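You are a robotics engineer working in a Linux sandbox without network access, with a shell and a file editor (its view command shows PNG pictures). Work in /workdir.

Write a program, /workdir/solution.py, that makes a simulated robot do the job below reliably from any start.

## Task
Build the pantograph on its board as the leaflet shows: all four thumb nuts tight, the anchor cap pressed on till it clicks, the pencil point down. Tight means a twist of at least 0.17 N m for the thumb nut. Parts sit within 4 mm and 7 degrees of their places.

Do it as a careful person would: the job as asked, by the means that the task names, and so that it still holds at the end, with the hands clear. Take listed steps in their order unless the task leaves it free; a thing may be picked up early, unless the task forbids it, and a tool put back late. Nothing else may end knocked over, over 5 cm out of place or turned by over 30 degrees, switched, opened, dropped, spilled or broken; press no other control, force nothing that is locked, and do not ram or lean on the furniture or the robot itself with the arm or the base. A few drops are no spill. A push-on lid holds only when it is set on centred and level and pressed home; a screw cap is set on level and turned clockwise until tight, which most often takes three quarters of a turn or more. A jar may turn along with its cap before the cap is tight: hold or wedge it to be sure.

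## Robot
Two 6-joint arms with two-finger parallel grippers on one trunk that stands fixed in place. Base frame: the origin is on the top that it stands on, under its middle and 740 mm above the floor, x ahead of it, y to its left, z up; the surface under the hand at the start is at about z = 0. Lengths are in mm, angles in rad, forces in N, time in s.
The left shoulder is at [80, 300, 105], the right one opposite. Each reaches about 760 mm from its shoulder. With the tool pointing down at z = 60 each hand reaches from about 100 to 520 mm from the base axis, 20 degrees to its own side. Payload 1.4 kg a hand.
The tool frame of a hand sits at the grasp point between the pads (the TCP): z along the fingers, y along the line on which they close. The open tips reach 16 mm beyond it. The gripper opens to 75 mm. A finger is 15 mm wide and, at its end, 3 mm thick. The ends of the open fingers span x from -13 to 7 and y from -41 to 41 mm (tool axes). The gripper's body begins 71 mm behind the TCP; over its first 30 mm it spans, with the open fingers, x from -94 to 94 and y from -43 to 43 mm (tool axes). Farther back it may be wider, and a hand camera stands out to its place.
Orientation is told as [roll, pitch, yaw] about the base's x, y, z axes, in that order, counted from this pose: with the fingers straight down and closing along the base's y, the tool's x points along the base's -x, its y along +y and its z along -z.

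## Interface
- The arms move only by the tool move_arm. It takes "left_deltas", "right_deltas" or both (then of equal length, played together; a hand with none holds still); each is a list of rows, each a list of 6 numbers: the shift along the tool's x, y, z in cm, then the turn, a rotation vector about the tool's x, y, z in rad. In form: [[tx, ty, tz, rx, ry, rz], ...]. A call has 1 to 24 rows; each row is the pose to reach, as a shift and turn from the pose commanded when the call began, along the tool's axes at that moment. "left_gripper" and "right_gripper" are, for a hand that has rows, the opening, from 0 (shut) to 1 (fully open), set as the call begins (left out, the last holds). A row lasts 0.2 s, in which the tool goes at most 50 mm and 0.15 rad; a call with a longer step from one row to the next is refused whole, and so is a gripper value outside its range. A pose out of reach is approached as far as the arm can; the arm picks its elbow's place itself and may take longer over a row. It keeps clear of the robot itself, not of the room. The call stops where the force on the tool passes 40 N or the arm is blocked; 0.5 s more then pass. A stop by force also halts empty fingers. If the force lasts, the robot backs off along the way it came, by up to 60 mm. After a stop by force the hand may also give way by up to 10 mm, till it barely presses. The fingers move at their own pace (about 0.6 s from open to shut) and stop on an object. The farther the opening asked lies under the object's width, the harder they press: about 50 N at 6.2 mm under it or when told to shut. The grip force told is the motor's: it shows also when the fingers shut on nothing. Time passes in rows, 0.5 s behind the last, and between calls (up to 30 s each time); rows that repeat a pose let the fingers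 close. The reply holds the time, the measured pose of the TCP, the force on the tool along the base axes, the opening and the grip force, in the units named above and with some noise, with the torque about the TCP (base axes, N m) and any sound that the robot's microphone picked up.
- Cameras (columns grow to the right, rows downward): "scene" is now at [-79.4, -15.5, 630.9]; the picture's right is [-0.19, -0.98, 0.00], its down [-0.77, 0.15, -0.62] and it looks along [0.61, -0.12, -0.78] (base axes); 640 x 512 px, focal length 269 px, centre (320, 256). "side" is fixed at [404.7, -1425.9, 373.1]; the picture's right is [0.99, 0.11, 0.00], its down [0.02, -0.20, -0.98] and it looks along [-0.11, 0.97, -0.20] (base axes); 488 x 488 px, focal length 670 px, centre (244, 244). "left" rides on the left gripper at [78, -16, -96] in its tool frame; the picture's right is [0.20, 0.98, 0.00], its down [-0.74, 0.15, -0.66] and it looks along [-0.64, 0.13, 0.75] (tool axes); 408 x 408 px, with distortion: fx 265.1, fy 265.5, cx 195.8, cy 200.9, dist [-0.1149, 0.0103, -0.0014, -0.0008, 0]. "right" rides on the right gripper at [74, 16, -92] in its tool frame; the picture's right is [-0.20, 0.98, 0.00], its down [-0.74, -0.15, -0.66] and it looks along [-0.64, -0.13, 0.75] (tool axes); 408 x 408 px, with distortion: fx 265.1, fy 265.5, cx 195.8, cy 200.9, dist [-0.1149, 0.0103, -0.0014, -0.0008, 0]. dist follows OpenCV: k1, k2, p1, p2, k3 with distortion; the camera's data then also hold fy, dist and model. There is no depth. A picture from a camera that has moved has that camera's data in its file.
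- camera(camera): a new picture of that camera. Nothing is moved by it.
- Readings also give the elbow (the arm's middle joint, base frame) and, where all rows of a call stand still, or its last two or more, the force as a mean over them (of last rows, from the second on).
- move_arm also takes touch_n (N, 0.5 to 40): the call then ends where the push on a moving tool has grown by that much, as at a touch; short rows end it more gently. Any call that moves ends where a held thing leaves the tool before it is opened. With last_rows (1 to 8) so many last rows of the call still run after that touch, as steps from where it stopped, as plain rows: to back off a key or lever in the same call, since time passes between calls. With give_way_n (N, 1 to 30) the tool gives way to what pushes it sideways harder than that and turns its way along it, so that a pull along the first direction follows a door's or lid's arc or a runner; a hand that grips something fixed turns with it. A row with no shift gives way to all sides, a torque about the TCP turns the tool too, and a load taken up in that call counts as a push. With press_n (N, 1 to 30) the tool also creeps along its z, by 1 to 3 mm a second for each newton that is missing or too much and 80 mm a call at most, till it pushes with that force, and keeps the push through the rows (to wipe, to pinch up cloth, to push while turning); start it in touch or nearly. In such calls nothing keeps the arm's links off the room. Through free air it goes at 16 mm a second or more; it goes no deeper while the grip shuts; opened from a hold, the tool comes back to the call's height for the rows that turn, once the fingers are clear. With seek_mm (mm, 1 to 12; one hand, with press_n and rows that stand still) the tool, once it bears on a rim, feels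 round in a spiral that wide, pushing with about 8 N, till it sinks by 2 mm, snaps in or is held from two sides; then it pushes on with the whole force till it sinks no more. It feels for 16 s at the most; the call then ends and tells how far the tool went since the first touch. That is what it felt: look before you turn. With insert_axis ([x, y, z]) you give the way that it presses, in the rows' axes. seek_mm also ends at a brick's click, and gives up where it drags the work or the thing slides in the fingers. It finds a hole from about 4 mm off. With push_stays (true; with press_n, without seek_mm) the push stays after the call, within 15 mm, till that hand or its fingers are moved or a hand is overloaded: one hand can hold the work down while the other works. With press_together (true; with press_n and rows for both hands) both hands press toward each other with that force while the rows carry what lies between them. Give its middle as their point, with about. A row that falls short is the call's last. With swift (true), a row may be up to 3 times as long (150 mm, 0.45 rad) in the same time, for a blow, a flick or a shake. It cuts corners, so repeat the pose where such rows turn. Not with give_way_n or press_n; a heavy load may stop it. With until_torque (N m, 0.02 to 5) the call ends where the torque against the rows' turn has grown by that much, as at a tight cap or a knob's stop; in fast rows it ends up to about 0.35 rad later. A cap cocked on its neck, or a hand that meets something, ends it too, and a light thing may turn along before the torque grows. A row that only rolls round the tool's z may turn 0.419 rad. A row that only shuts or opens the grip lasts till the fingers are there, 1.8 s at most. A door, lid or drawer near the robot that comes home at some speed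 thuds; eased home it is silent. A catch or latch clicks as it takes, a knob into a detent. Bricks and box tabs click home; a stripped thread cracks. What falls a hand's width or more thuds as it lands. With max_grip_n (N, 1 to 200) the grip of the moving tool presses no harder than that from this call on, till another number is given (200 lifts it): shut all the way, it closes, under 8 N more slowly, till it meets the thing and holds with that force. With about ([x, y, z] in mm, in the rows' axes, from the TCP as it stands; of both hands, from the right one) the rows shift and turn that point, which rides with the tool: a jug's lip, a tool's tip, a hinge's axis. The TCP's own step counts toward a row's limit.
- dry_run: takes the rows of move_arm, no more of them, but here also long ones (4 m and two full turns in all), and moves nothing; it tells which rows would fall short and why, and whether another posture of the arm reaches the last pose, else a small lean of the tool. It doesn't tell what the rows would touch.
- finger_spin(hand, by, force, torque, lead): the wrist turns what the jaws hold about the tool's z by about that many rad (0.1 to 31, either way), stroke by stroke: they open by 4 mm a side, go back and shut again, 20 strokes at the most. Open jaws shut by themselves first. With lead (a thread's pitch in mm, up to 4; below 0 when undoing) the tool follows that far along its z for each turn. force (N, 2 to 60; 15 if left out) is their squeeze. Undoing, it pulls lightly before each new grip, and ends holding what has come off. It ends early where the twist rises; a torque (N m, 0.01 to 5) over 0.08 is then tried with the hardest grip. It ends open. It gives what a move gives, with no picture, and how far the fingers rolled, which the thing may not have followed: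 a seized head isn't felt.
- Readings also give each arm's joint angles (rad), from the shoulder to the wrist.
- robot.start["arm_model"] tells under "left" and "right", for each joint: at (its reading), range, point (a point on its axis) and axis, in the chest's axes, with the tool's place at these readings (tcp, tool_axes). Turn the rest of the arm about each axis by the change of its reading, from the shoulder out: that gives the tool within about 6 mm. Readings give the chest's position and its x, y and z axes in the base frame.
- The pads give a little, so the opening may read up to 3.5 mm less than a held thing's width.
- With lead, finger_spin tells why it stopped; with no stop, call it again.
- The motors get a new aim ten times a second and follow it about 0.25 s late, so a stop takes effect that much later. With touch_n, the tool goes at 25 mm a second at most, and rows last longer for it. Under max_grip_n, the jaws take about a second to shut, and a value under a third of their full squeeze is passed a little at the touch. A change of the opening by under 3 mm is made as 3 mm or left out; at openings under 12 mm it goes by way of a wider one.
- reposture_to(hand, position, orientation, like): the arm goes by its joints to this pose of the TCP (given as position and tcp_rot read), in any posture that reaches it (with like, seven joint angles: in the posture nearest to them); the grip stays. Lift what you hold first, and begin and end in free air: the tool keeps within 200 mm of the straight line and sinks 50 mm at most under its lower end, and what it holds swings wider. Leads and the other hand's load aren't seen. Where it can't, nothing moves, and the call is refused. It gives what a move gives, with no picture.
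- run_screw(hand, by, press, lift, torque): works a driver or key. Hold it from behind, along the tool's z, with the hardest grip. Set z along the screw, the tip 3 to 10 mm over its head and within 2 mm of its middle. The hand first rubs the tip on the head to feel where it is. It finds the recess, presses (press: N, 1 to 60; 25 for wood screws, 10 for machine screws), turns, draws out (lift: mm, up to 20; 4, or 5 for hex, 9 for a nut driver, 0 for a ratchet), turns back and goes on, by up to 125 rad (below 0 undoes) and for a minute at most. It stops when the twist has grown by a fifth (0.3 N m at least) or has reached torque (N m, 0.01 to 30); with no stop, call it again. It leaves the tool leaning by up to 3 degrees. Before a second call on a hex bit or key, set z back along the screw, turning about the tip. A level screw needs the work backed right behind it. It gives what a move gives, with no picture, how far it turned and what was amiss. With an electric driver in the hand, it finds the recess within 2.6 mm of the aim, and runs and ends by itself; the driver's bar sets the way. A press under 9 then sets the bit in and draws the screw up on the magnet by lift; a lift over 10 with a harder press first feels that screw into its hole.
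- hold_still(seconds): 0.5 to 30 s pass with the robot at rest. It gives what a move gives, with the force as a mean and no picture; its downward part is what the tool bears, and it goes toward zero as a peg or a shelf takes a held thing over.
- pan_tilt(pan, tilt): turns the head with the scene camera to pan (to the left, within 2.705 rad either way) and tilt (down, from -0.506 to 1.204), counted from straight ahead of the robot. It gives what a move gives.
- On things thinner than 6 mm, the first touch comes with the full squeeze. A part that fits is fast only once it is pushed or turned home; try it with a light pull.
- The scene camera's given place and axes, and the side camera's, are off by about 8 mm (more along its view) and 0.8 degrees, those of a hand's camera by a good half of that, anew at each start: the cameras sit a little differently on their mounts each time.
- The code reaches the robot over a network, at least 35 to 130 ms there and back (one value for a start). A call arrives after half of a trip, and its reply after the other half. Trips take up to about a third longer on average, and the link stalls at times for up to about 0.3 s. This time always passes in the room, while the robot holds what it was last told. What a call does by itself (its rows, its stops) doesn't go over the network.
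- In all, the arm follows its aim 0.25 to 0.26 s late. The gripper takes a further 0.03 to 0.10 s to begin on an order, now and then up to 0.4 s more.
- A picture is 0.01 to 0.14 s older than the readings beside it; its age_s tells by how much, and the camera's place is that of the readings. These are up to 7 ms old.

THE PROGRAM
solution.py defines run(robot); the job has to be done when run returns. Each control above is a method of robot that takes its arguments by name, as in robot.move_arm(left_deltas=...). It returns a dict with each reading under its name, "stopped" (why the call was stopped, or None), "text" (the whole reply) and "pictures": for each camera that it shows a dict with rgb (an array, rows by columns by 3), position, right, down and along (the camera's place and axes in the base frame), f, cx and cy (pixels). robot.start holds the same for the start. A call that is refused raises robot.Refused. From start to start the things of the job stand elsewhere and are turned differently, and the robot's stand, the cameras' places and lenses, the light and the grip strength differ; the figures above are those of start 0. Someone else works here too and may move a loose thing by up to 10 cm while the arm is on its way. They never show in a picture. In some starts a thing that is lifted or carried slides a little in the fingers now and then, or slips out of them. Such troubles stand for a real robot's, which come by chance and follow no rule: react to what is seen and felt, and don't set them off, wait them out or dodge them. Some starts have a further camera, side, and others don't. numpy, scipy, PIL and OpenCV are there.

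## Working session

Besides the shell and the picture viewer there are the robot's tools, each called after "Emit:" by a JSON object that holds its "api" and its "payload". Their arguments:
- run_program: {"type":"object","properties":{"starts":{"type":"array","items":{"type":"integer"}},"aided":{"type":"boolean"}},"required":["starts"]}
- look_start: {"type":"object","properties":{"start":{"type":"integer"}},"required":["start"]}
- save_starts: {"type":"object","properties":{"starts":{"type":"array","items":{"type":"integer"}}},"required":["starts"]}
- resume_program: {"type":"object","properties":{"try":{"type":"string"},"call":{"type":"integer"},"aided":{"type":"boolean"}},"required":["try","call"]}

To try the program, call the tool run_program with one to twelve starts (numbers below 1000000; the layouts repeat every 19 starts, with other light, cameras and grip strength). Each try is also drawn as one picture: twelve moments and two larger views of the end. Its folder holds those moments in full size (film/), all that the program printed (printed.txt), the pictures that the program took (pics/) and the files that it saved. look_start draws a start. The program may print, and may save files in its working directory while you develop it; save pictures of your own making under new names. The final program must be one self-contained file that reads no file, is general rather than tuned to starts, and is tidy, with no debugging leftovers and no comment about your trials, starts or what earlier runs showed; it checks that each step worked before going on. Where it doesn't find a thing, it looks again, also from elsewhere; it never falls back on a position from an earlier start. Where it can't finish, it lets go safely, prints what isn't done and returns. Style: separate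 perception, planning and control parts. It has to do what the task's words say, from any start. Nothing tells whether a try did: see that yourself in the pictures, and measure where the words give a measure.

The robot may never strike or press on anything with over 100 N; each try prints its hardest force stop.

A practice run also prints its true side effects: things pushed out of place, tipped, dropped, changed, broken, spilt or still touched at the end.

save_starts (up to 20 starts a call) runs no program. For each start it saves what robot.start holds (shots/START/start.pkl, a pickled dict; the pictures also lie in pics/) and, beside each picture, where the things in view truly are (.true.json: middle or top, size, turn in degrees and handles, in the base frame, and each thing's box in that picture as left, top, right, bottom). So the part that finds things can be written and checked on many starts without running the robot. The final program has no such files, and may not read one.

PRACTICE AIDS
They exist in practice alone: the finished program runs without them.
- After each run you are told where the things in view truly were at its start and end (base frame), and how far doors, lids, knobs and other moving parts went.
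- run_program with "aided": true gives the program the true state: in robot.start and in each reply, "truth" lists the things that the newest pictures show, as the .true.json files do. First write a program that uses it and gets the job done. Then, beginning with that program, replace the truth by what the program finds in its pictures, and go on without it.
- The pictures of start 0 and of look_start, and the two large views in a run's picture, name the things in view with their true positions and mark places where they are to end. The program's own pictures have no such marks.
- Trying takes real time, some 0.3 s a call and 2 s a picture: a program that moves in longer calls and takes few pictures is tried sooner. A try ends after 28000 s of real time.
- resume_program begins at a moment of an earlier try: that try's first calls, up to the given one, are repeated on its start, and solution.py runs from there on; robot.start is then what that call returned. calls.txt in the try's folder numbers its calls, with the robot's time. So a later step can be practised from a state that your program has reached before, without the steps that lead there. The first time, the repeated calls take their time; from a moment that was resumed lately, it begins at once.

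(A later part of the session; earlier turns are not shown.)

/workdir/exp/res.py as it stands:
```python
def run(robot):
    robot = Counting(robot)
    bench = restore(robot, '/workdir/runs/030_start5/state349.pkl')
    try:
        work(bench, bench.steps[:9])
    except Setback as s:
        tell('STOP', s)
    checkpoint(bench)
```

```bash
cd /workdir; cat src/h_control.py
```

```text
# ======================================================================================================
# Control: soft joints with friction
# ======================================================================================================

ROW_TIME, MOST_ROWS, ROW_SHIFT, ROW_TURN = 0.2, 24, 48.0, 0.145
FAST, STEADY, SLOW = 190.0, 60.0, 25.0
JOINT_LAG = np.array([0.06, 0.05, 0.05, 0.14, 0.14, 0.14])
STIFFNESS = np.array([80.0, 80.0, 80.0, 10.0, 10.0, 10.0])
PULSE_GAIN = np.array([0.2, 0.6, 0.47, 0.35, 0.37, 0.36])


def friction_band(joints):
    """How far the command has to lead each joint, upward and downward, to make it move."""
    out = 2.64 * np.sin(joints[1]) - 0.8
    middle, half = np.array([0, 0, -3, 0, 0, 0]), np.array([5, 18 + 4.5 * out, 18, 17, 15, 14])
    return (middle + half) * MRAD, (middle - half) * MRAD


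def pulse_for(joints, change):
    """How far one row has to swing out to leave each joint moved by a few mrad."""
    out = 2.64 * np.sin(joints[1]) - 0.8
    up, down = np.array([10, 28.5 + 8.6 * out, 23, 12, 20, 17]), -np.array([10, 37 + 10 * out, 27, 24, 27, 24])
    return np.where(np.abs(change) < 0.3 * MRAD, 0, np.where(change > 0, up, down) * MRAD + change / PULSE_GAIN)


class Hand:
    """One arm. Poses given to it are true ones; aim is what the motors were last told."""

    def __init__(self, robot, world, name):
        self.robot, self.world, self.name = robot, world, name
        start = robot.start
        self.model = world.add_arm(name, joints_for(name, read_pose(start, name)))
        mount = inverse(read_pose(start, name)) @ camera_pose(start['pictures'][name])
        self.camera = world.add('camera', [], self.model, mount, spread(3.7, 3.7, 4, 0.005, 0.005, 0.005))
        self.fingers = [world.add('finger', finger_solids(side), self.model, np.eye(4)) for side in (1, -1)]
        self.palm = world.add('palm', palm_solids(), self.model, np.eye(4))
        self.aim, self.held, self.parked, self.finger_looks = None, None, False, 0
        self.stiction = np.zeros((2, 6))
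        self.note(start)

    @property
    def joints(self):
        return self.model.joints

    @property
    def tool(self):
        return self.model.tool()

    def note(self, reply):
        self.reply, self.width = reply, reply[self.name + '_gripper_width']
        self.squeeze = reply[self.name + '_grasp_force']
        self.world.arm_moved(self.name, joints_for(self.name, read_pose(reply, self.name)))
        for finger, side in zip(self.fingers, (1, -1)):
            finger.pose = shift(0, side * self.width / 2, 0)

    def call(self, control, **arguments):
        try:
            self.note(control(**arguments))
        except self.robot.Refused as refusal:
            self.aim = None
            raise Setback(f'a move of the {self.name} arm was refused: {refusal}')

    def synchronise(self):
        """Tells the motors the pose that they read, so that the command is known again."""
        self.aim = self.joints.clip(JOINT_LOW + 0.01, JOINT_HIGH - 0.01)
        pose = forward(self.name, self.aim)[0]
        angles = Rotation.from_matrix((pose @ DOWN)[:3, :3]).as_euler('xyz')
        self.call(self.robot.reposture_to, hand=self.name, position=place_of(pose).tolist(), orientation=angles.tolist())

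    def send(self, aims, width=None, **options):
        """Plays joint commands, one a row; a step too long for a row takes several. True if a stop that was asked
        for has ended it."""
        if self.aim is None:
            self.synchronise()
        rows, last = [], self.aim
        for aim in np.clip(aims, JOINT_LOW + 0.004, JOINT_HIGH - 0.004):
            step = twist_of(inverse(forward(self.name, last)[0]) @ forward(self.name, aim)[0])
            count = int(max(np.linalg.norm(step[:3]) / ROW_SHIFT, np.linalg.norm(step[3:]) / ROW_TURN)) + 1
            rows += list(np.linspace(last, aim, count + (count > 1) + 1)[1:])
            last = aim
        if width is not None:
            options[self.name + '_gripper'] = float(np.clip(width / OPEN_WIDTH, 0, 1))
        for chunk in np.array_split(rows, -(-len(rows) // MOST_ROWS)):
            back = inverse(forward(self.name, self.aim)[0])
            deltas = [(twist_of(back @ forward(self.name, aim)[0]) * [0.1, 0.1, 0.1, 1, 1, 1]).tolist() for aim in chunk]
            before = self.joints.copy(), self.aim  # DEV
            self.call(self.robot.move_arm, **{self.name + '_deltas': deltas}, **options)
            self.aim = chunk[-1]
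            log_move(self, before, chunk)  # DEV
            if 'as far as the arm can' in self.reply['text']: say('SHORT', self.reply['text'][:400], chunk[-1])  # DEV
            stop = self.reply['stopped'] or ('out of reach' if 'as far as the arm can' in self.reply['text'] else None)
            if stop:
                self.aim = None
                if 'until_torque' in options and 'torque' in stop:
                    return True
                raise Setback(f'the {self.name} arm was stopped: {stop}')
        return False

    def leading(self, path):
        """The commands under which the joints follow a path in spite of their friction and lag."""
        path = np.array(path)
        steps = np.diff(np.vstack([self.joints, path]), axis=0)
        way = np.clip(np.cumsum(steps, 0) - np.cumsum(np.vstack([np.zeros((3, 6)), steps]), 0)[:-3], -1, 1)
        way = np.where(np.abs(path - self.joints).max(0) < 1.5 * MRAD, 0, np.clip(way / MRAD, -1, 1))
        up, down = np.array([friction_band(joints) for joints in path]).transpose(1, 0, 2)
        aims = path + np.where(way > 0, up, -down) * way
        aims[:-1] += JOINT_LAG / ROW_TIME * steps[1:]
        return list(aims)

    def follow(self, path, width=None):
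        """Runs through joint readings, one a row, and rests at the last with no strain on the joints."""
        aims = self.leading(path)
        self.send(aims + [aims[-1], path[-1]], width)

    def pace(self, waypoints, speed, start=None):
        """Joint readings row by row along straight lines in joint space, easing in and out."""
        points = np.array([self.joints if start is None else start] + list(waypoints))
        poses = [forward(self.name, joints)[0] for joints in points]
        costs = [max(np.linalg.norm(twist[:3]), 330 * np.linalg.norm(twist[3:]), 300 * np.abs(b - a).max(), 1e-6)
                 for twist, a, b in zip([twist_of(inverse(p) @ q) for p, q in zip(poses, poses[1:])], points, points[1:])]
        marks = np.r_[0, np.cumsum(costs)]
        count = int(marks[-1] / (speed * ROW_TIME)) + 1
        steps = np.r_[0.5, np.ones(count - 1), 0.5, 0.2] if speed > SLOW else np.ones(count)
        at = np.cumsum(steps) / steps.sum() * marks[-1]
        return np.array([np.interp(at, marks, column) for column in points.T]).T

    def line(self, goal, start=None):
        """Joint readings along the tool's straight way to a pose; it leans outward where it must."""
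        start = self.tool if start is None else start
        twist = twist_of(inverse(start) @ goal)
        count = int(max(np.linalg.norm(twist[:3]) / 12, np.linalg.norm(twist[3:]) / 0.1)) + 1
        way = [self.nearest(start @ pose_of(twist * k / count)) for k in range(1, count + 1)]
        if any(joints is None for joints in way):
            raise Setback(f'the {self.name} hand cannot reach')
        return way

    def nearest(self, tool, margin=0.02, most=50):
        """Joint readings for the tool's place, with the least outward lean that brings it within reach."""
        place = place_of(tool)
        axis = unit(np.cross(place - arm_base(self.name), Z))
        for lean in np.arange(0, most) * DEG:
            joints = self.model.joints_to_read(shift(*place) @ turn(axis * lean) @ shift(*-place) @ tool)
            if joint_margin(joints) >= margin:
                return joints
        return None

    def glide(self, goal, speed=SLOW, width=None):
        self.follow(self.pace(self.line(goal), speed), width)

    def error_at(self, goal, point, joints=None):
        """The twist from the tool to the goal at a point that rides with it, and how the joints change it."""
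        joints = self.joints if joints is None else joints
        tool = self.model.tool(joints)
        here = carry(tool, point)
        error = np.r_[carry(goal, point) - here, twist_of(goal @ inverse(tool))[3:]]
        return error, adjoint(shift(*-here)) @ forward(self.name, self.model.true_joints(joints))[1]

    def jog(self, change):
        """Moves the joints a little; small changes are made by a pulse whose size is learnt as it goes."""
        here = self.joints
        if np.abs(change).max() > 16 * MRAD:
            return self.follow([here + change / 2, here + change])
        way, pulse = (change < 0).astype(int), pulse_for(here, change)
        self.send([here, here + pulse + np.sign(pulse) * self.stiction[way, range(6)], here])
        short = np.sign(pulse) * (change - (self.joints - here)) / PULSE_GAIN
        self.stiction[way, range(6)] = (self.stiction[way, range(6)] + 0.5 * short.clip(-0.008, 0.008)).clip(-0.01, 0.025)

    def correct(self, error, rates, tolerance):
        """One jog toward less error, with the wrist alone where that is enough; False if none is needed."""
        if np.all(np.abs(error) < tolerance):
            return False
        room = np.array([np.minimum(JOINT_LOW + 0.025 - self.joints, 0), np.maximum(JOINT_HIGH - 0.025 - self.joints, 0)])
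        for chosen in ([3], [4], [5], [3, 4], [3, 4, 5], [1, 3, 4, 5], [0, 3, 4, 5], [0, 1, 3, 4, 5], [0, 1, 2, 3, 4, 5]):
            change = np.zeros(6)
            change[chosen] = lsq_linear(rates[:, chosen] / tolerance[:, None], error / tolerance, room[:, chosen], 'bvls').x
            if np.all(np.abs(error - rates @ change) < 0.7 * tolerance):
                break
        self.jog(change)
        return True

    def trim(self, goal, point, tolerance, tries=6):
        for _ in range(tries):
            if not self.correct(*self.error_at(goal, point), tolerance):
                return

    def sunk(self, depth, point):
        """The joint readings after the shoulder alone has lowered a point of the tool by this much."""
        joints, goal = self.joints.copy(), carry(self.tool, point)[2] - depth
        for _ in range(3):
            x, y, z = carry(self.model.tool(joints), point) - arm_base(self.name)
            joints[1] += (z + arm_base(self.name)[2] - goal) / (np.hypot(x, y) - LINKS[0][0])
        return joints

    def sink(self, depth, point, push=0.0, speed=12.0):
        """Lowers a point of the tool by the shoulder alone, while friction holds the other joints. If it is held up
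        at the end of its way, it bears down with about push newtons."""
        count = int(abs(depth) / (speed * ROW_TIME)) + 1
        lever = np.linalg.norm((carry(self.tool, point) - arm_base(self.name))[:2]) / 1000
        goal = self.sunk(depth, point) + np.eye(6)[1] * push * lever / STIFFNESS[1]
        aims = self.leading(np.linspace(self.joints, goal, count + 1)[1:])
        self.send(aims + aims[-1:])

    def press(self, point, forces):
        """Bears down at a point of the tool with each force in turn till something snaps in; tells whether it has."""
        start, rates, last = self.joints, self.error_at(self.tool, point)[1][2] / 1000, 0.0
        for force in forces:
            aims = [start - rates * share / STIFFNESS for share in np.linspace(last, force, 3)[1:]]
            self.send(aims + aims[-1:] * 2)
            last, heard = force, self.reply['text'].partition('heard')[2]
            say('press', force, self.reply[self.name + '_contact_force'], heard)  # DEV
            if 'snap' in heard or 'click' in heard:
                break
        self.send(list(np.linspace(self.aim, self.joints, 4)[1:]))
        return 'snap' in heard or 'click' in heard

    def wiggle(self, point, force):
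        """Bears down at a point of the tool while the wrist circles a little, so that a part finds its hole."""
        start, rates = self.joints, self.error_at(self.tool, point)[1][2] / 1000
        angles = np.arange(16) * np.pi / 3.5
        swings = np.minimum(np.minimum(0.5 + angles / 12, 1.3), (angles[-1] - angles) / 2)[:, None] * friction_band(start)[0]
        self.send(start - rates * force / STIFFNESS + 1.6 * swings * np.c_[np.zeros((16, 3)), np.cos(angles), np.sin(angles),
                                                                            np.cos(angles / 2)])

    def arc(self, tool, centre, angle, step, sink=0.0):
        """Joint readings that take the tool from a pose round an upright axis, easing in, as far as the arm can go."""
        count = min(int(abs(angle) / step) + 1, MOST_ROWS - 2)
        path = []
        for turned in np.cumsum(np.r_[0.5, np.ones(count - 1), 0.5]) * np.sign(angle) * min(step, abs(angle) / count):
            joints = self.model.joints_to_read(shift(0, 0, -sink * abs(turned)) @ about(centre, turn(Z * turned)) @ tool)
            if joint_margin(joints) < 0.02:
                break
            path.append(joints)

    def relax(self, width=None, rows=1, **options):
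        self.send([self.joints] * rows, width, **options)

    def set_width(self, width, **options):
        self.send([self.joints if self.aim is None else self.aim] * 2, width, **options)


def camera_pose(picture):
    left, _, right = np.linalg.svd(np.array([picture['right'], picture['down'], picture['along']], float).T)
    pose = shift(*picture['position'])
    pose[:3, :3] = left @ right
    return pose
```

```bash
cd /workdir; cat src/i_skills.py
```

```text
# ======================================================================================================
# Control: getting about, and finding a part with the hands' cameras
# ======================================================================================================

PARKED = np.array([1.65, 0.25, -0.1, -0.15, 0, 0])
SEARCH_PLACES = [np.array([x, y, 10.0]) for y in (0, -170, 170, -340, 340, -510, 510) for x in (200, 370)]


def travel(hand, goal, width=None):
    """Takes the hand to a pose in free air."""
    up, down = route(hand, goal, hand.width if width is None else width)
    hand.parked = False
    if np.abs(up[-1] - hand.joints).max() > 0.02:
        hand.follow(hand.pace(up, STEADY * 1.5))
    legs = [hand.pace(down[:1], FAST)]
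    if np.abs(down[-1] - down[0]).max() > 0.02:
        legs.append(hand.pace(down, STEADY * 1.5, down[0]))
    hand.follow(np.vstack(legs), width)


def park(hand):
    """Raises the hand and swings it out to its own side."""
    if not hand.parked:
        travel(hand, forward(hand.name, PARKED * [SIDE[hand.name], 1, 1, 1, 1, 1])[0])
        hand.parked = True


def go(bench, hand, goal, width=None):
    """Travels, with the other hand out of the way."""
    for other in bench.hands:
        if other is not hand:
            park(other)
    travel(hand, goal, width)


def overview(bench):
    """Surveys the table with both arms out of the picture, and from other sides if anything is missing."""
    for hand in bench.hands:
        park(hand)
    for pan in (0.0, -0.4, 0.4):
        bench.survey(pan)
        if all(body.known for body in bench.boards + bench.parts):
            return
    if not all(board.known for board in bench.boards):
        raise Setback('the boards are not found')


def view_twice(bench, place, distance, hands=None):
    """Takes a hand to two viewpoints of a place, and yields it at each."""
    hand, poses = viewpoints(bench, place, distance, hands or bench.hands)
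    for pose in poses:
        go(bench, hand, pose, OPEN_WIDTH)
        yield hand


def inspect(bench, part, place, follow=True):
    """Looks at a place from two sides and finds out how the part lies there; False if it is not there."""
    bench.forget(part)
    guesses = None
    for hand in view_twice(bench, place, 95 if part.kind.is_bar else 70):
        bench.look(hand)
        if guesses is None:
            sighting = bench.sight(part, place)
            if sighting is None:
                return False
            if follow and apart(place_of(sighting), place) > 45:
                return inspect(bench, part, place_of(sighting), False)
            guesses = bench.guesses(part, sighting)
        guesses = bench.weed(guesses, 12)
        log_guesses(bench, guesses)  # DEV
    if guesses and guesses[0].score > 0.55 and not guesses[0].ends.all():
        end = carry(bench.pose(guesses[0].near) @ guesses[0].pose, end_patches(part)[np.abs(guesses[0].ends).argmin(), 0])
        for hand in view_twice(bench, end, 95):
            bench.look(hand)
            guesses = bench.weed(guesses, 12)
            log_guesses(bench, guesses)  # DEV
            if not guesses or guesses[0].ends.all():
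                break
    if not guesses or guesses[0].score < 0.55:
        bench.forget(part)
        return False
    bench.adopt(guesses[0])
    say('ADOPTED', part.name, truth_of(bench, part))  # DEV
    bench.find_parts(part)
    return True


def locate(bench, part):
    """Makes sure of how the part lies. Where it is not, looks for it from the head, and then all over the table."""
    last = bench.middle(part) if part.known else bench.home(part)
    if part.known and inspect(bench, part, last):
        return
    overview(bench)
    for place in ([bench.middle(part)] if part.known else []) + sorted(SEARCH_PLACES, key=lambda place: apart(place, last)):
        try:
            if inspect(bench, part, place):
                return
        except Setback:
            bench.forget(part)
    raise Setback(f'the {part.name} is not found')


# ======================================================================================================
# Control: taking parts and setting them down
# ======================================================================================================

LOOSE = np.array([1.0, 1.0, 1.2, 0.02, 0.02, 0.03])
ROUGH = np.array([2.5, 2.5, 3.0, 0.04, 0.04, 0.06])


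def close_on(hand, kind):
    hand.set_width(0)
    hand.set_width(0)
    say('gripped', hand.width, hand.squeeze)  # DEV
    if not holds(hand, kind):
        hand.set_width(kind.width + PLAY_TO_GRIP)
        raise Setback('the grip has missed')


def holds(hand, kind):
    return max(kind.width - 4.5, 1.5) < hand.width < kind.width + 2


def take(bench, part, transfer):
    hand, grip, kind = transfer.hand, transfer.grip, part.kind
    bench.world.restate(part, inverse(bench.pose(part)) @ transfer.source)
    go(bench, hand, bench.pose(part) @ grip @ shift(0, 0, -50), kind.width + PLAY_TO_GRIP)
    fit = bench.look(hand, part, sliding(bench.pose(part), 4, 0.05))
    for back, speed, tolerance in ((22, STEADY, ROUGH), (0, SLOW, LOOSE)):
        if not fit.good and not bench.shows(part):
            raise Setback(f'the {part.name} is no longer where it was')
        hand.glide(bench.pose(part) @ grip @ shift(0, 0, -back), speed)
        fit = bench.look(hand, part, sliding(bench.pose(part), 2, 0.03))
        hand.trim(bench.pose(part) @ grip @ shift(0, 0, -back), Z * 10, tolerance)
    bench.look(hand, part)
    say('before grip', truth_of(bench, part))  # DEV
    close_on(hand, kind)
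    bench.gripped(hand, part, grip)
    hand.glide(shift(0, 0, lift_for(part)) @ hand.tool, SLOW)
    check_grip(bench, hand)


def check_grip(bench, hand):
    """Measures how the part sits in the jaws, where it may have slid."""
    part = hand.held
    if not holds(hand, part.kind):
        raise Setback(f'the {part.name} has slipped out')
    axes = adjoint(inverse(part.pose) @ shift(0, 0, 10))
    bench.world.doubt(part, axes @ spread(0.4, 0.1, 0.4, 0.003, 0.01, 0.003) @ axes.T)
    before = part.pose  # DEV
    fit = bench.look(hand, part, axes @ spread(3, 0.2, 3, 0.01, 0.12, 0.01) @ axes.T)
    say('grip check', twist_of(inverse(before) @ part.pose) * [1, 1, 1, 1e3, 1e3, 1e3], truth_of(bench, part))  # DEV
    return fit.good


def let_go(bench, hand, back=30):
    part = hand.held
    hand.relax(part.kind.width + PLAY_TO_GRIP, rows=2)
    bench.world.hand_over(part, None)
    hand.held = None
    hand.glide(hand.tool @ shift(0, 0, -back), STEADY)


def set_down(bench, hand, target):
    """Lays the held part on the table."""
    part = hand.held
    travel(hand, shift(0, 0, 25) @ target @ inverse(part.pose))
    check_grip(bench, hand)
    goal = shift(0, 0, 4) @ target @ inverse(part.pose)
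    hand.glide(goal)
    hand.trim(goal, Z * 10, ROUGH)
    hand.sink(carry(bench.pose(part), part.kind.skin)[:, 2].min() + 1, place_of(part.pose))
    say('set down', truth_of(bench, part))  # DEV
    let_go(bench, hand)


# ======================================================================================================
# Control: fitting parts in
# ======================================================================================================

THREAD_PITCH = 1.0
SNUG_TORQUE, TIGHT_TORQUE = 0.1, 0.24
REGRIP = np.array([0.6, 0.6, 1.0, 0.015, 0.015, 0.1])


def facing(part, pose, target):
    """The target, turned about its axis to the one of the part's equal poses that is nearest to this pose."""
    relative = inverse(target) @ pose
    yaw = np.arctan2(relative[1, 0] - relative[0, 1], relative[0, 0] + relative[1, 1])
    return target @ turn(Z * (yaw - wrap(yaw, 2 * np.pi / part.kind.turns) if part.kind.turns else yaw))


def offset_from(bench, part, seat):
    """The twist from the seat to the part."""
    return twist_of(inverse(facing(part, bench.pose(part), seat.pose(bench))) @ bench.pose(part))


def tool_for(bench, part, seat, height):
    """The tool's pose with which the held part is at a height over its seat."""
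    return shift(0, 0, height) @ facing(part, bench.pose(part), seat.pose(bench)) @ inverse(part.pose)


def line_up(bench, hand, seat):
    """Jogs the held part till a sink of a few millimetres will take it into its seat's mouth; gives that gap."""
    part = hand.held
    for attempt in range(12):
        bench.look(hand, part if part.kind.is_bar else None)
        for jog in range(3):
            goal, point = tool_for(bench, part, seat, seat.entry), place_of(part.pose)
            gap = offset_from(bench, part, seat)[2] - seat.entry
            error, rates = hand.error_at(goal, point, hand.sunk(gap, point))
            error[2] = 4.0 - gap
            say('line up', error * [1, 1, 1, 1e3, 1e3, 1e3])  # DEV
            if not hand.correct(error, rates, seat.tolerance * (1 + 0.05 * attempt)):
                if not jog:
                    return gap
                break
            if np.all(np.abs(error) < 3 * seat.tolerance):
                break
    raise Setback(f'the {part.name} could not be lined up')


def lower_in(bench, hand, seat, gap):
    """Lowers the lined-up part as far as it goes without force; tells whether that is as far as it should."""
    part, point = hand.held, place_of(hand.held.pose)
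    if seat.entry > 12:
        hand.sink(gap + 5, point)
        bench.look(hand, part if part.kind.is_bar else None)
        say('entered', offset_from(bench, part, seat) * [1, 1, 1, 1e3, 1e3, 1e3], truth_of(bench, part))  # DEV
        for height in np.linspace(seat.entry - 5, 2, int(seat.entry / 12) + 1)[1:]:
            hand.glide(tool_for(bench, part, seat, height), 12)
            bench.look(hand, part if part.kind.is_bar else None)
            say('lowered', offset_from(bench, part, seat) * [1, 1, 1, 1e3, 1e3, 1e3], truth_of(bench, part))  # DEV
            if offset_from(bench, part, seat)[2] > height + 5:
                return False
    hand.sink(offset_from(bench, part, seat)[2] - max(seat.rest - 2, 0), point, 1.5)
    bench.look(hand, part if part.kind.is_bar else None)
    say('sunk', offset_from(bench, part, seat) * [1, 1, 1, 1e3, 1e3, 1e3], truth_of(bench, part))  # DEV
    if offset_from(bench, part, seat)[2] > seat.rest + 2.5:
        hand.wiggle(point, 4)
        bench.look(hand, part if part.kind.is_bar else None)
        say('WIGGLED', offset_from(bench, part, seat) * [1, 1, 1, 1e3, 1e3, 1e3], truth_of(bench, part))  # DEV
    return offset_from(bench, part, seat)[2] < seat.rest + 2.5


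def insert(bench, hand, seat, target):
    """Brings the held part into its seat, still held."""
    part = hand.held
    hover = max(seat.entry + 20, 42 if part.kind.turns == 6 else 0)
    travel(hand, shift(0, 0, hover) @ target @ inverse(part.pose))
    for _ in range(4):
        check_grip(bench, hand)
        hand.glide(tool_for(bench, part, seat, seat.entry + 4))
        if lower_in(bench, hand, seat, line_up(bench, hand, seat)):
            return
        bench.unsettle(bench.board, 1, 0.005)
        hand.glide(shift(0, 0, hover - offset_from(bench, part, seat)[2]) @ hand.tool)
    raise Setback(f'the {part.name} does not go in')


def leave_seated(bench, hand, seat, height=0.0):
    """Lets go of the part, and looks whether it sits where it belongs."""
    part = hand.held
    let_go(bench, hand)
    pose = shift(0, 0, height) @ facing(part, bench.pose(part), seat.pose(bench))
    bench.world.put(part, bench.board, inverse(bench.pose(bench.board)) @ pose, seat.play)
    bench.unsettle(bench.board, 1, 0.005)
    bench.seated.append(part)
    seat.part = part
    if not bench.look(hand, part).good:
        confirm(bench, seat)
    say('SEATED', part.name, offset_from(bench, part, seat) * [1, 1, 1, 1e3, 1e3, 1e3], truth_of(bench, part))  # DEV


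def confirm(bench, seat):
    """Looks at a seat from other sides; a part that is not seen in it counts as loose again."""
    part = seat.part
    if not any(bench.look(hand, part).good for hand in view_twice(bench, bench.middle(part), 70)):
        bench.seated.remove(part)
        seat.part = None
        raise Setback(f'the {part.name} is not in its place')


def twist(hand, centre, angle, step, torque):
    """Turns what the hand grips clockwise round an upright axis; True if that has ended at the torque."""
    path = hand.arc(hand.tool, centre, -angle, step, THREAD_PITCH * 1.25 / (2 * np.pi))
    if len(path) < 2:
        raise Setback('the hand cannot turn the nut')
    aims, before = hand.leading(path + np.eye(6)[1] * 0.006), hand.tool
    stopped = hand.send(aims + aims[-1:], until_torque=torque)
    say('twist %.0f of %.0f' % (-twist_of(hand.tool @ inverse(before))[5] / DEG % 360, angle / DEG), step, stopped, 'T', hand.reply[hand.name + '_torque'], 'F', hand.reply[hand.name + '_contact_force'], hand.width)  # DEV
    return stopped


def tighten(bench, seat):
    """Screws a nut down stroke by stroke. Once it is snug, a slow stroke brings it to the torque."""
    nut, snug, open_width = seat.part, False, seat.part.kind.width + PLAY_TO_GRIP
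    hand, start, angle = plan_stroke(bench, nut, shift(*place_of(bench.pose(nut))))
    grip = shift(*-place_of(bench.pose(nut))) @ start
    say('STROKE', hand.name, angle / DEG, hand.model.joints_to_read(start))  # DEV
    go(bench, hand, start @ shift(0, 0, -22), open_width)
    bench.look(hand, nut)
    hand.trim(shift(*place_of(bench.pose(nut))) @ grip @ shift(0, 0, -22), Z * 10, ROUGH)
    hand.glide(shift(*place_of(bench.pose(nut))) @ grip)
    for _ in range(int(9 * 2 * np.pi / angle) + 4):
        seen = bench.look(hand, nut).good
        hand.trim(shift(*place_of(bench.pose(nut))) @ grip, Z * 10, REGRIP)
        close_on(hand, nut.kind)
        stopped = twist(hand, bench.middle(nut), angle, *((0.035, TIGHT_TORQUE) if snug else (0.14, SNUG_TORQUE)))
        tight, snug = snug and stopped, stopped
        if tight: probe(bench, hand, nut)  # DEV
        hand.relax(open_width, rows=2)
        bench.world.doubt(nut, spread(0.4, 0.4, 0.7, 0.005, 0.005, 0))
        bench.unsettle(bench.board, 0.7, 0.005)
        seen |= bench.look(hand, nut).good
        say('nut', offset_from(bench, nut, seat) * [1, 1, 1, 1e3, 1e3, 1e3], truth_of(bench, nut))  # DEV
        if tight or not seen:
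            hand.glide(hand.tool @ shift(0, 0, -30), STEADY)
            if not tight:
                confirm(bench, seat)
            break
        start = shift(*place_of(bench.pose(nut))) @ grip
        back = twist_of(start @ inverse(hand.tool) @ turn(-Z * 1.5))[5] + 1.5
        hand.follow(hand.arc(about(bench.middle(nut), turn(-Z * back)) @ start, bench.middle(nut), back, 0.3))
    if not tight or offset_from(bench, nut, seat)[2] > 3:
        raise Setback('a thumb nut is not tight')
```

```bash
cd /workdir; cat src/j_job.py; cat build.sh res.sh; ls exp dev
```

```text
# ======================================================================================================
# The job: the leaflet's steps in their order
# ======================================================================================================

LOWER_LEVEL, UPPER_LEVEL = SEAT, SEAT + BAR_THICKNESS
STUD_TOP = POCKET_FLOOR + PIVOT_HEIGHT
ATTEMPTS = 6


class Seat:
    """Where a part belongs on the board, and the part once it is there. mouth is the height at which it begins to go
    in, and rest how far over its place it comes to rest unless it is forced. tolerance tells how well it has to be
    lined up and play how loosely it sits. guide is another seat with a point of its part, which this one follows."""

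    def __init__(self, name, label, place, mouth, tolerance, play, rest=0.0, guide=None):
        self.name, self.label, self.place, self.entry = name, label, place, mouth - place[2, 3]
        self.tolerance, self.play, self.rest, self.guide = np.array(tolerance), spread(*play), rest, guide
        self.part, self.done = None, False

    def pose(self, bench):
        pose = bench.pose(bench.board) @ self.place
        if self.guide:
            seat, point = self.guide
            pose[:2, 3] = carry(bench.pose(seat.part), point)[:2]
        return pose


def leaflet_steps():
    def bar(name, first, second, level):
        (x, y), (dx, dy) = np.add(SITES[first], SITES[second]) / 2, np.subtract(SITES[second], SITES[first])
        return Seat(name, f'the {name} from the {first} to the {second} place', shift(x, y, level) @ turn(Z * np.arctan2(dy, dx)),
                    STUD_TOP, (0.4, 0.4, 1.5, 0.012, 0.012, 0.005), (0.6, 0.6, 0.3, 0.01, 0.005, 0.006))

    pivots = {site: Seat('tracer pivot' if site == 'tracer' else 'black pivot', f'the pivot in the {site} pocket',
                         shift(*SITES[site], POCKET_FLOOR), BOARD_TOP,
                         (0.35, 0.35, 1.5, 0.02, 0.02, 0.015), (0.4, 0.4, 0.2, 0.012, 0.012, 0.03)) for site in JOINT_SITES}
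    bars = [bar('plain long bar', 'anchor', 'top', LOWER_LEVEL), bar('short bar', 'tracer', 'right', LOWER_LEVEL),
            bar('socket bar', 'top', 'pencil', UPPER_LEVEL), bar('short bar', 'left', 'tracer', UPPER_LEVEL)]
    exact = (0.35, 0.35, 1.5, 0.015, 0.015, 0.2)
    nuts = [Seat('thumb nut', f'the thumb nut on the {site} pivot', shift(*SITES[site], UPPER_LEVEL + BAR_THICKNESS), STUD_TOP,
                 exact, (0.6, 0.6, 1, 0.02, 0.02, 0), 6, (pivots[site], Z * PIVOT_HEIGHT)) for site in JOINT_SITES]
    cap = Seat('anchor cap', 'the anchor cap', shift(*SITES['anchor'], UPPER_LEVEL), ANCHOR_TOP, exact,
               (0.4, 0.4, 0.5, 0.02, 0.02, 0), 4)
    pencil = Seat('pencil', 'the pencil in its socket', shift(*SITES['pencil'], BOARD_TOP), UPPER_LEVEL + 22,
                  (0.6, 0.6, 1.5, 0.015, 0.015, 0.2), (2, 2, 1.5, 0.05, 0.05, 0), 2, (bars[2], X * BAR_PITCH))
    return [*pivots.values(), *bars, *nuts, cap, pencil]


def prepare(bench):
    """Finds the things, and lets each hand learn its arm's errors over the board nearest to it."""
    for hand in bench.hands:
        hand.glide(shift(0, 0, max(150 - hand.tool[2, 3], 0)) @ hand.tool, STEADY)
    overview(bench)
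    for hand in bench.hands:
        board = min(bench.boards, key=lambda board: apart(place_of(board.pose), arm_base(hand.name) + 250 * X))
        for _ in view_twice(bench, place_of(board.pose) + Z * BOARD_TOP, 115, [hand]):
            bench.look(hand)
            bench.find_parts()


def fetch(bench, seat, attempt):
    """Takes a part for the seat, setting it down on the way where it has to change hands or be turned over."""
    parts = sorted((part for part in bench.loose() if part.name == seat.name), key=lambda part: not part.known)
    part = parts[attempt // 2 % len(parts)]
    for _ in range(7):
        locate(bench, part)
        transfer = plan_transfer(bench, part, seat, min(attempt, 2))
        take(bench, part, transfer)
        if transfer.final:
            return transfer
        set_down(bench, transfer.hand, transfer.target)
        checkpoint(bench)  # DEV
    raise Setback(f'the {part.name} could not be brought to its place')


def carry_out(bench, seat, attempt):
    if seat.part is None:
        transfer = fetch(bench, seat, attempt)
        hand, part = transfer.hand, transfer.hand.held
        insert(bench, hand, seat, transfer.target)
        if seat.name == 'thumb nut':
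            twist(hand, bench.middle(part), sweep_of(bench, hand), 0.14, SNUG_TORQUE)
        if seat.name == 'anchor cap' and not hand.press(place_of(part.pose), np.arange(6, 37, 5)):
            raise Setback('the anchor cap has not clicked')
        leave_seated(bench, hand, seat, seat.rest if seat.name in ('thumb nut', 'pencil') else 0)
        checkpoint(bench)  # DEV
    if seat.name == 'thumb nut':
        tighten(bench, seat)
    seat.done = True


def recover(bench):
    """Gets the hands free and clear after a setback, with what they hold set down."""
    for hand in bench.hands:
        part = hand.held
        if part and not holds(hand, part.kind):
            hand.held = None
            bench.forget(part)
        try:
            if hand.held:
                hand.glide(shift(0, 0, 30) @ hand.tool)
                set_down(bench, hand, plan_stop(bench, hand))
            elif not hand.parked:
                hand.relax(hand.width + PLAY_TO_GRIP if hand.squeeze > 5 else None, rows=2)
                hand.glide(hand.tool @ shift(0, 0, -30), STEADY)
        except Setback as setback:
            say('in recovery', setback)  # DEV
            continue


def work(bench, steps):
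    """Goes through the steps in their order, and stops at one that fails again and again."""
    for seat in steps:
        for attempt in range(ATTEMPTS):
            if not seat.done:
                try:
                    carry_out(bench, seat, attempt)
                    tell('DONE', seat.label, attempt)  # DEV
                    checkpoint(bench)  # DEV
                except Setback as setback:
                    tell('SETBACK', seat.label, setback)  # DEV
                    recover(bench)
                    if attempt == ATTEMPTS - 1:
                        raise


def run(robot):
    robot = Counting(robot)  # DEV
    bench, steps = Bench(robot), leaflet_steps()
    bench.steps = steps  # DEV
    try:
        prepare(bench)
        checkpoint(bench)  # DEV
        work(bench, steps)
    except Setback as setback:
        print(f'Stopped: {setback}.')
    for hand in bench.hands:
        park(hand)
    checkpoint(bench)  # DEV
    for seat in steps:
        if not seat.done:
            print(f'Not done: {seat.label}.')
#!/bin/bash
# build.sh [experiment file] : development build with logging; build.sh final : the tidy program
cd /workdir
if [ "$1" = final ]; then cat src/[a-y]_*.py | grep -v '# DEV$' > solution.py
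else cat src/[a-y]_*.py dev/hooks.py $1 > solution.py; fi
python -c "import ast;ast.parse(open('/workdir/solution.py').read())" && wc -l solution.py
#!/bin/bash
# res.sh RUN_S CALL [steps end] : build a program that resumes from a checkpoint
cd /workdir
cat > exp/res.py <<X
def run(robot):
    robot = Counting(robot)
    bench = restore(robot, '/workdir/runs/${1/_/_start}/state$2.pkl')
    try:
        work(bench, bench.steps[:${3:-99}])
    except Setback as s:
        tell('STOP', s)
    checkpoint(bench)
X
./build.sh exp/res.py
dev:
__pycache__
b1.py
b2.py
b3.py
c1.py
c2.py
c3.py
c4.py
c5.py
c6.py
c7.py
c8.py
ed.py
hooks.py
insp.py
k.py
kin0.py
lg
lib.py
m1.py
m2.py
m3.py
m4.py
n1.py
n2.py
n3.py
n4.py
n5.py
n6.py
n7.py
n8.py
n9.py
o.py
p1.py
p2.py
p3.py
p4.py
p5.py
p6.py
p7.py
plot.py
q1.py
q2.py
q3.py
s1.py
s2.py
s3.py
s4.py
s5.py
s6.py
t.py
t1.py
t2.py
t3.py
t4.py
t5.py
t6.py
t7.py
t8.py
t9.py
tr.py
tri.py
v.py
v1.py
z.py

exp:
calib_data.py
common.py
e1.py
e2.py
e3.py
e4.py
e5.py
e6.py
e7.py
e8.py
f1.py
f2.py
f3.py
res.py
spin.py
```

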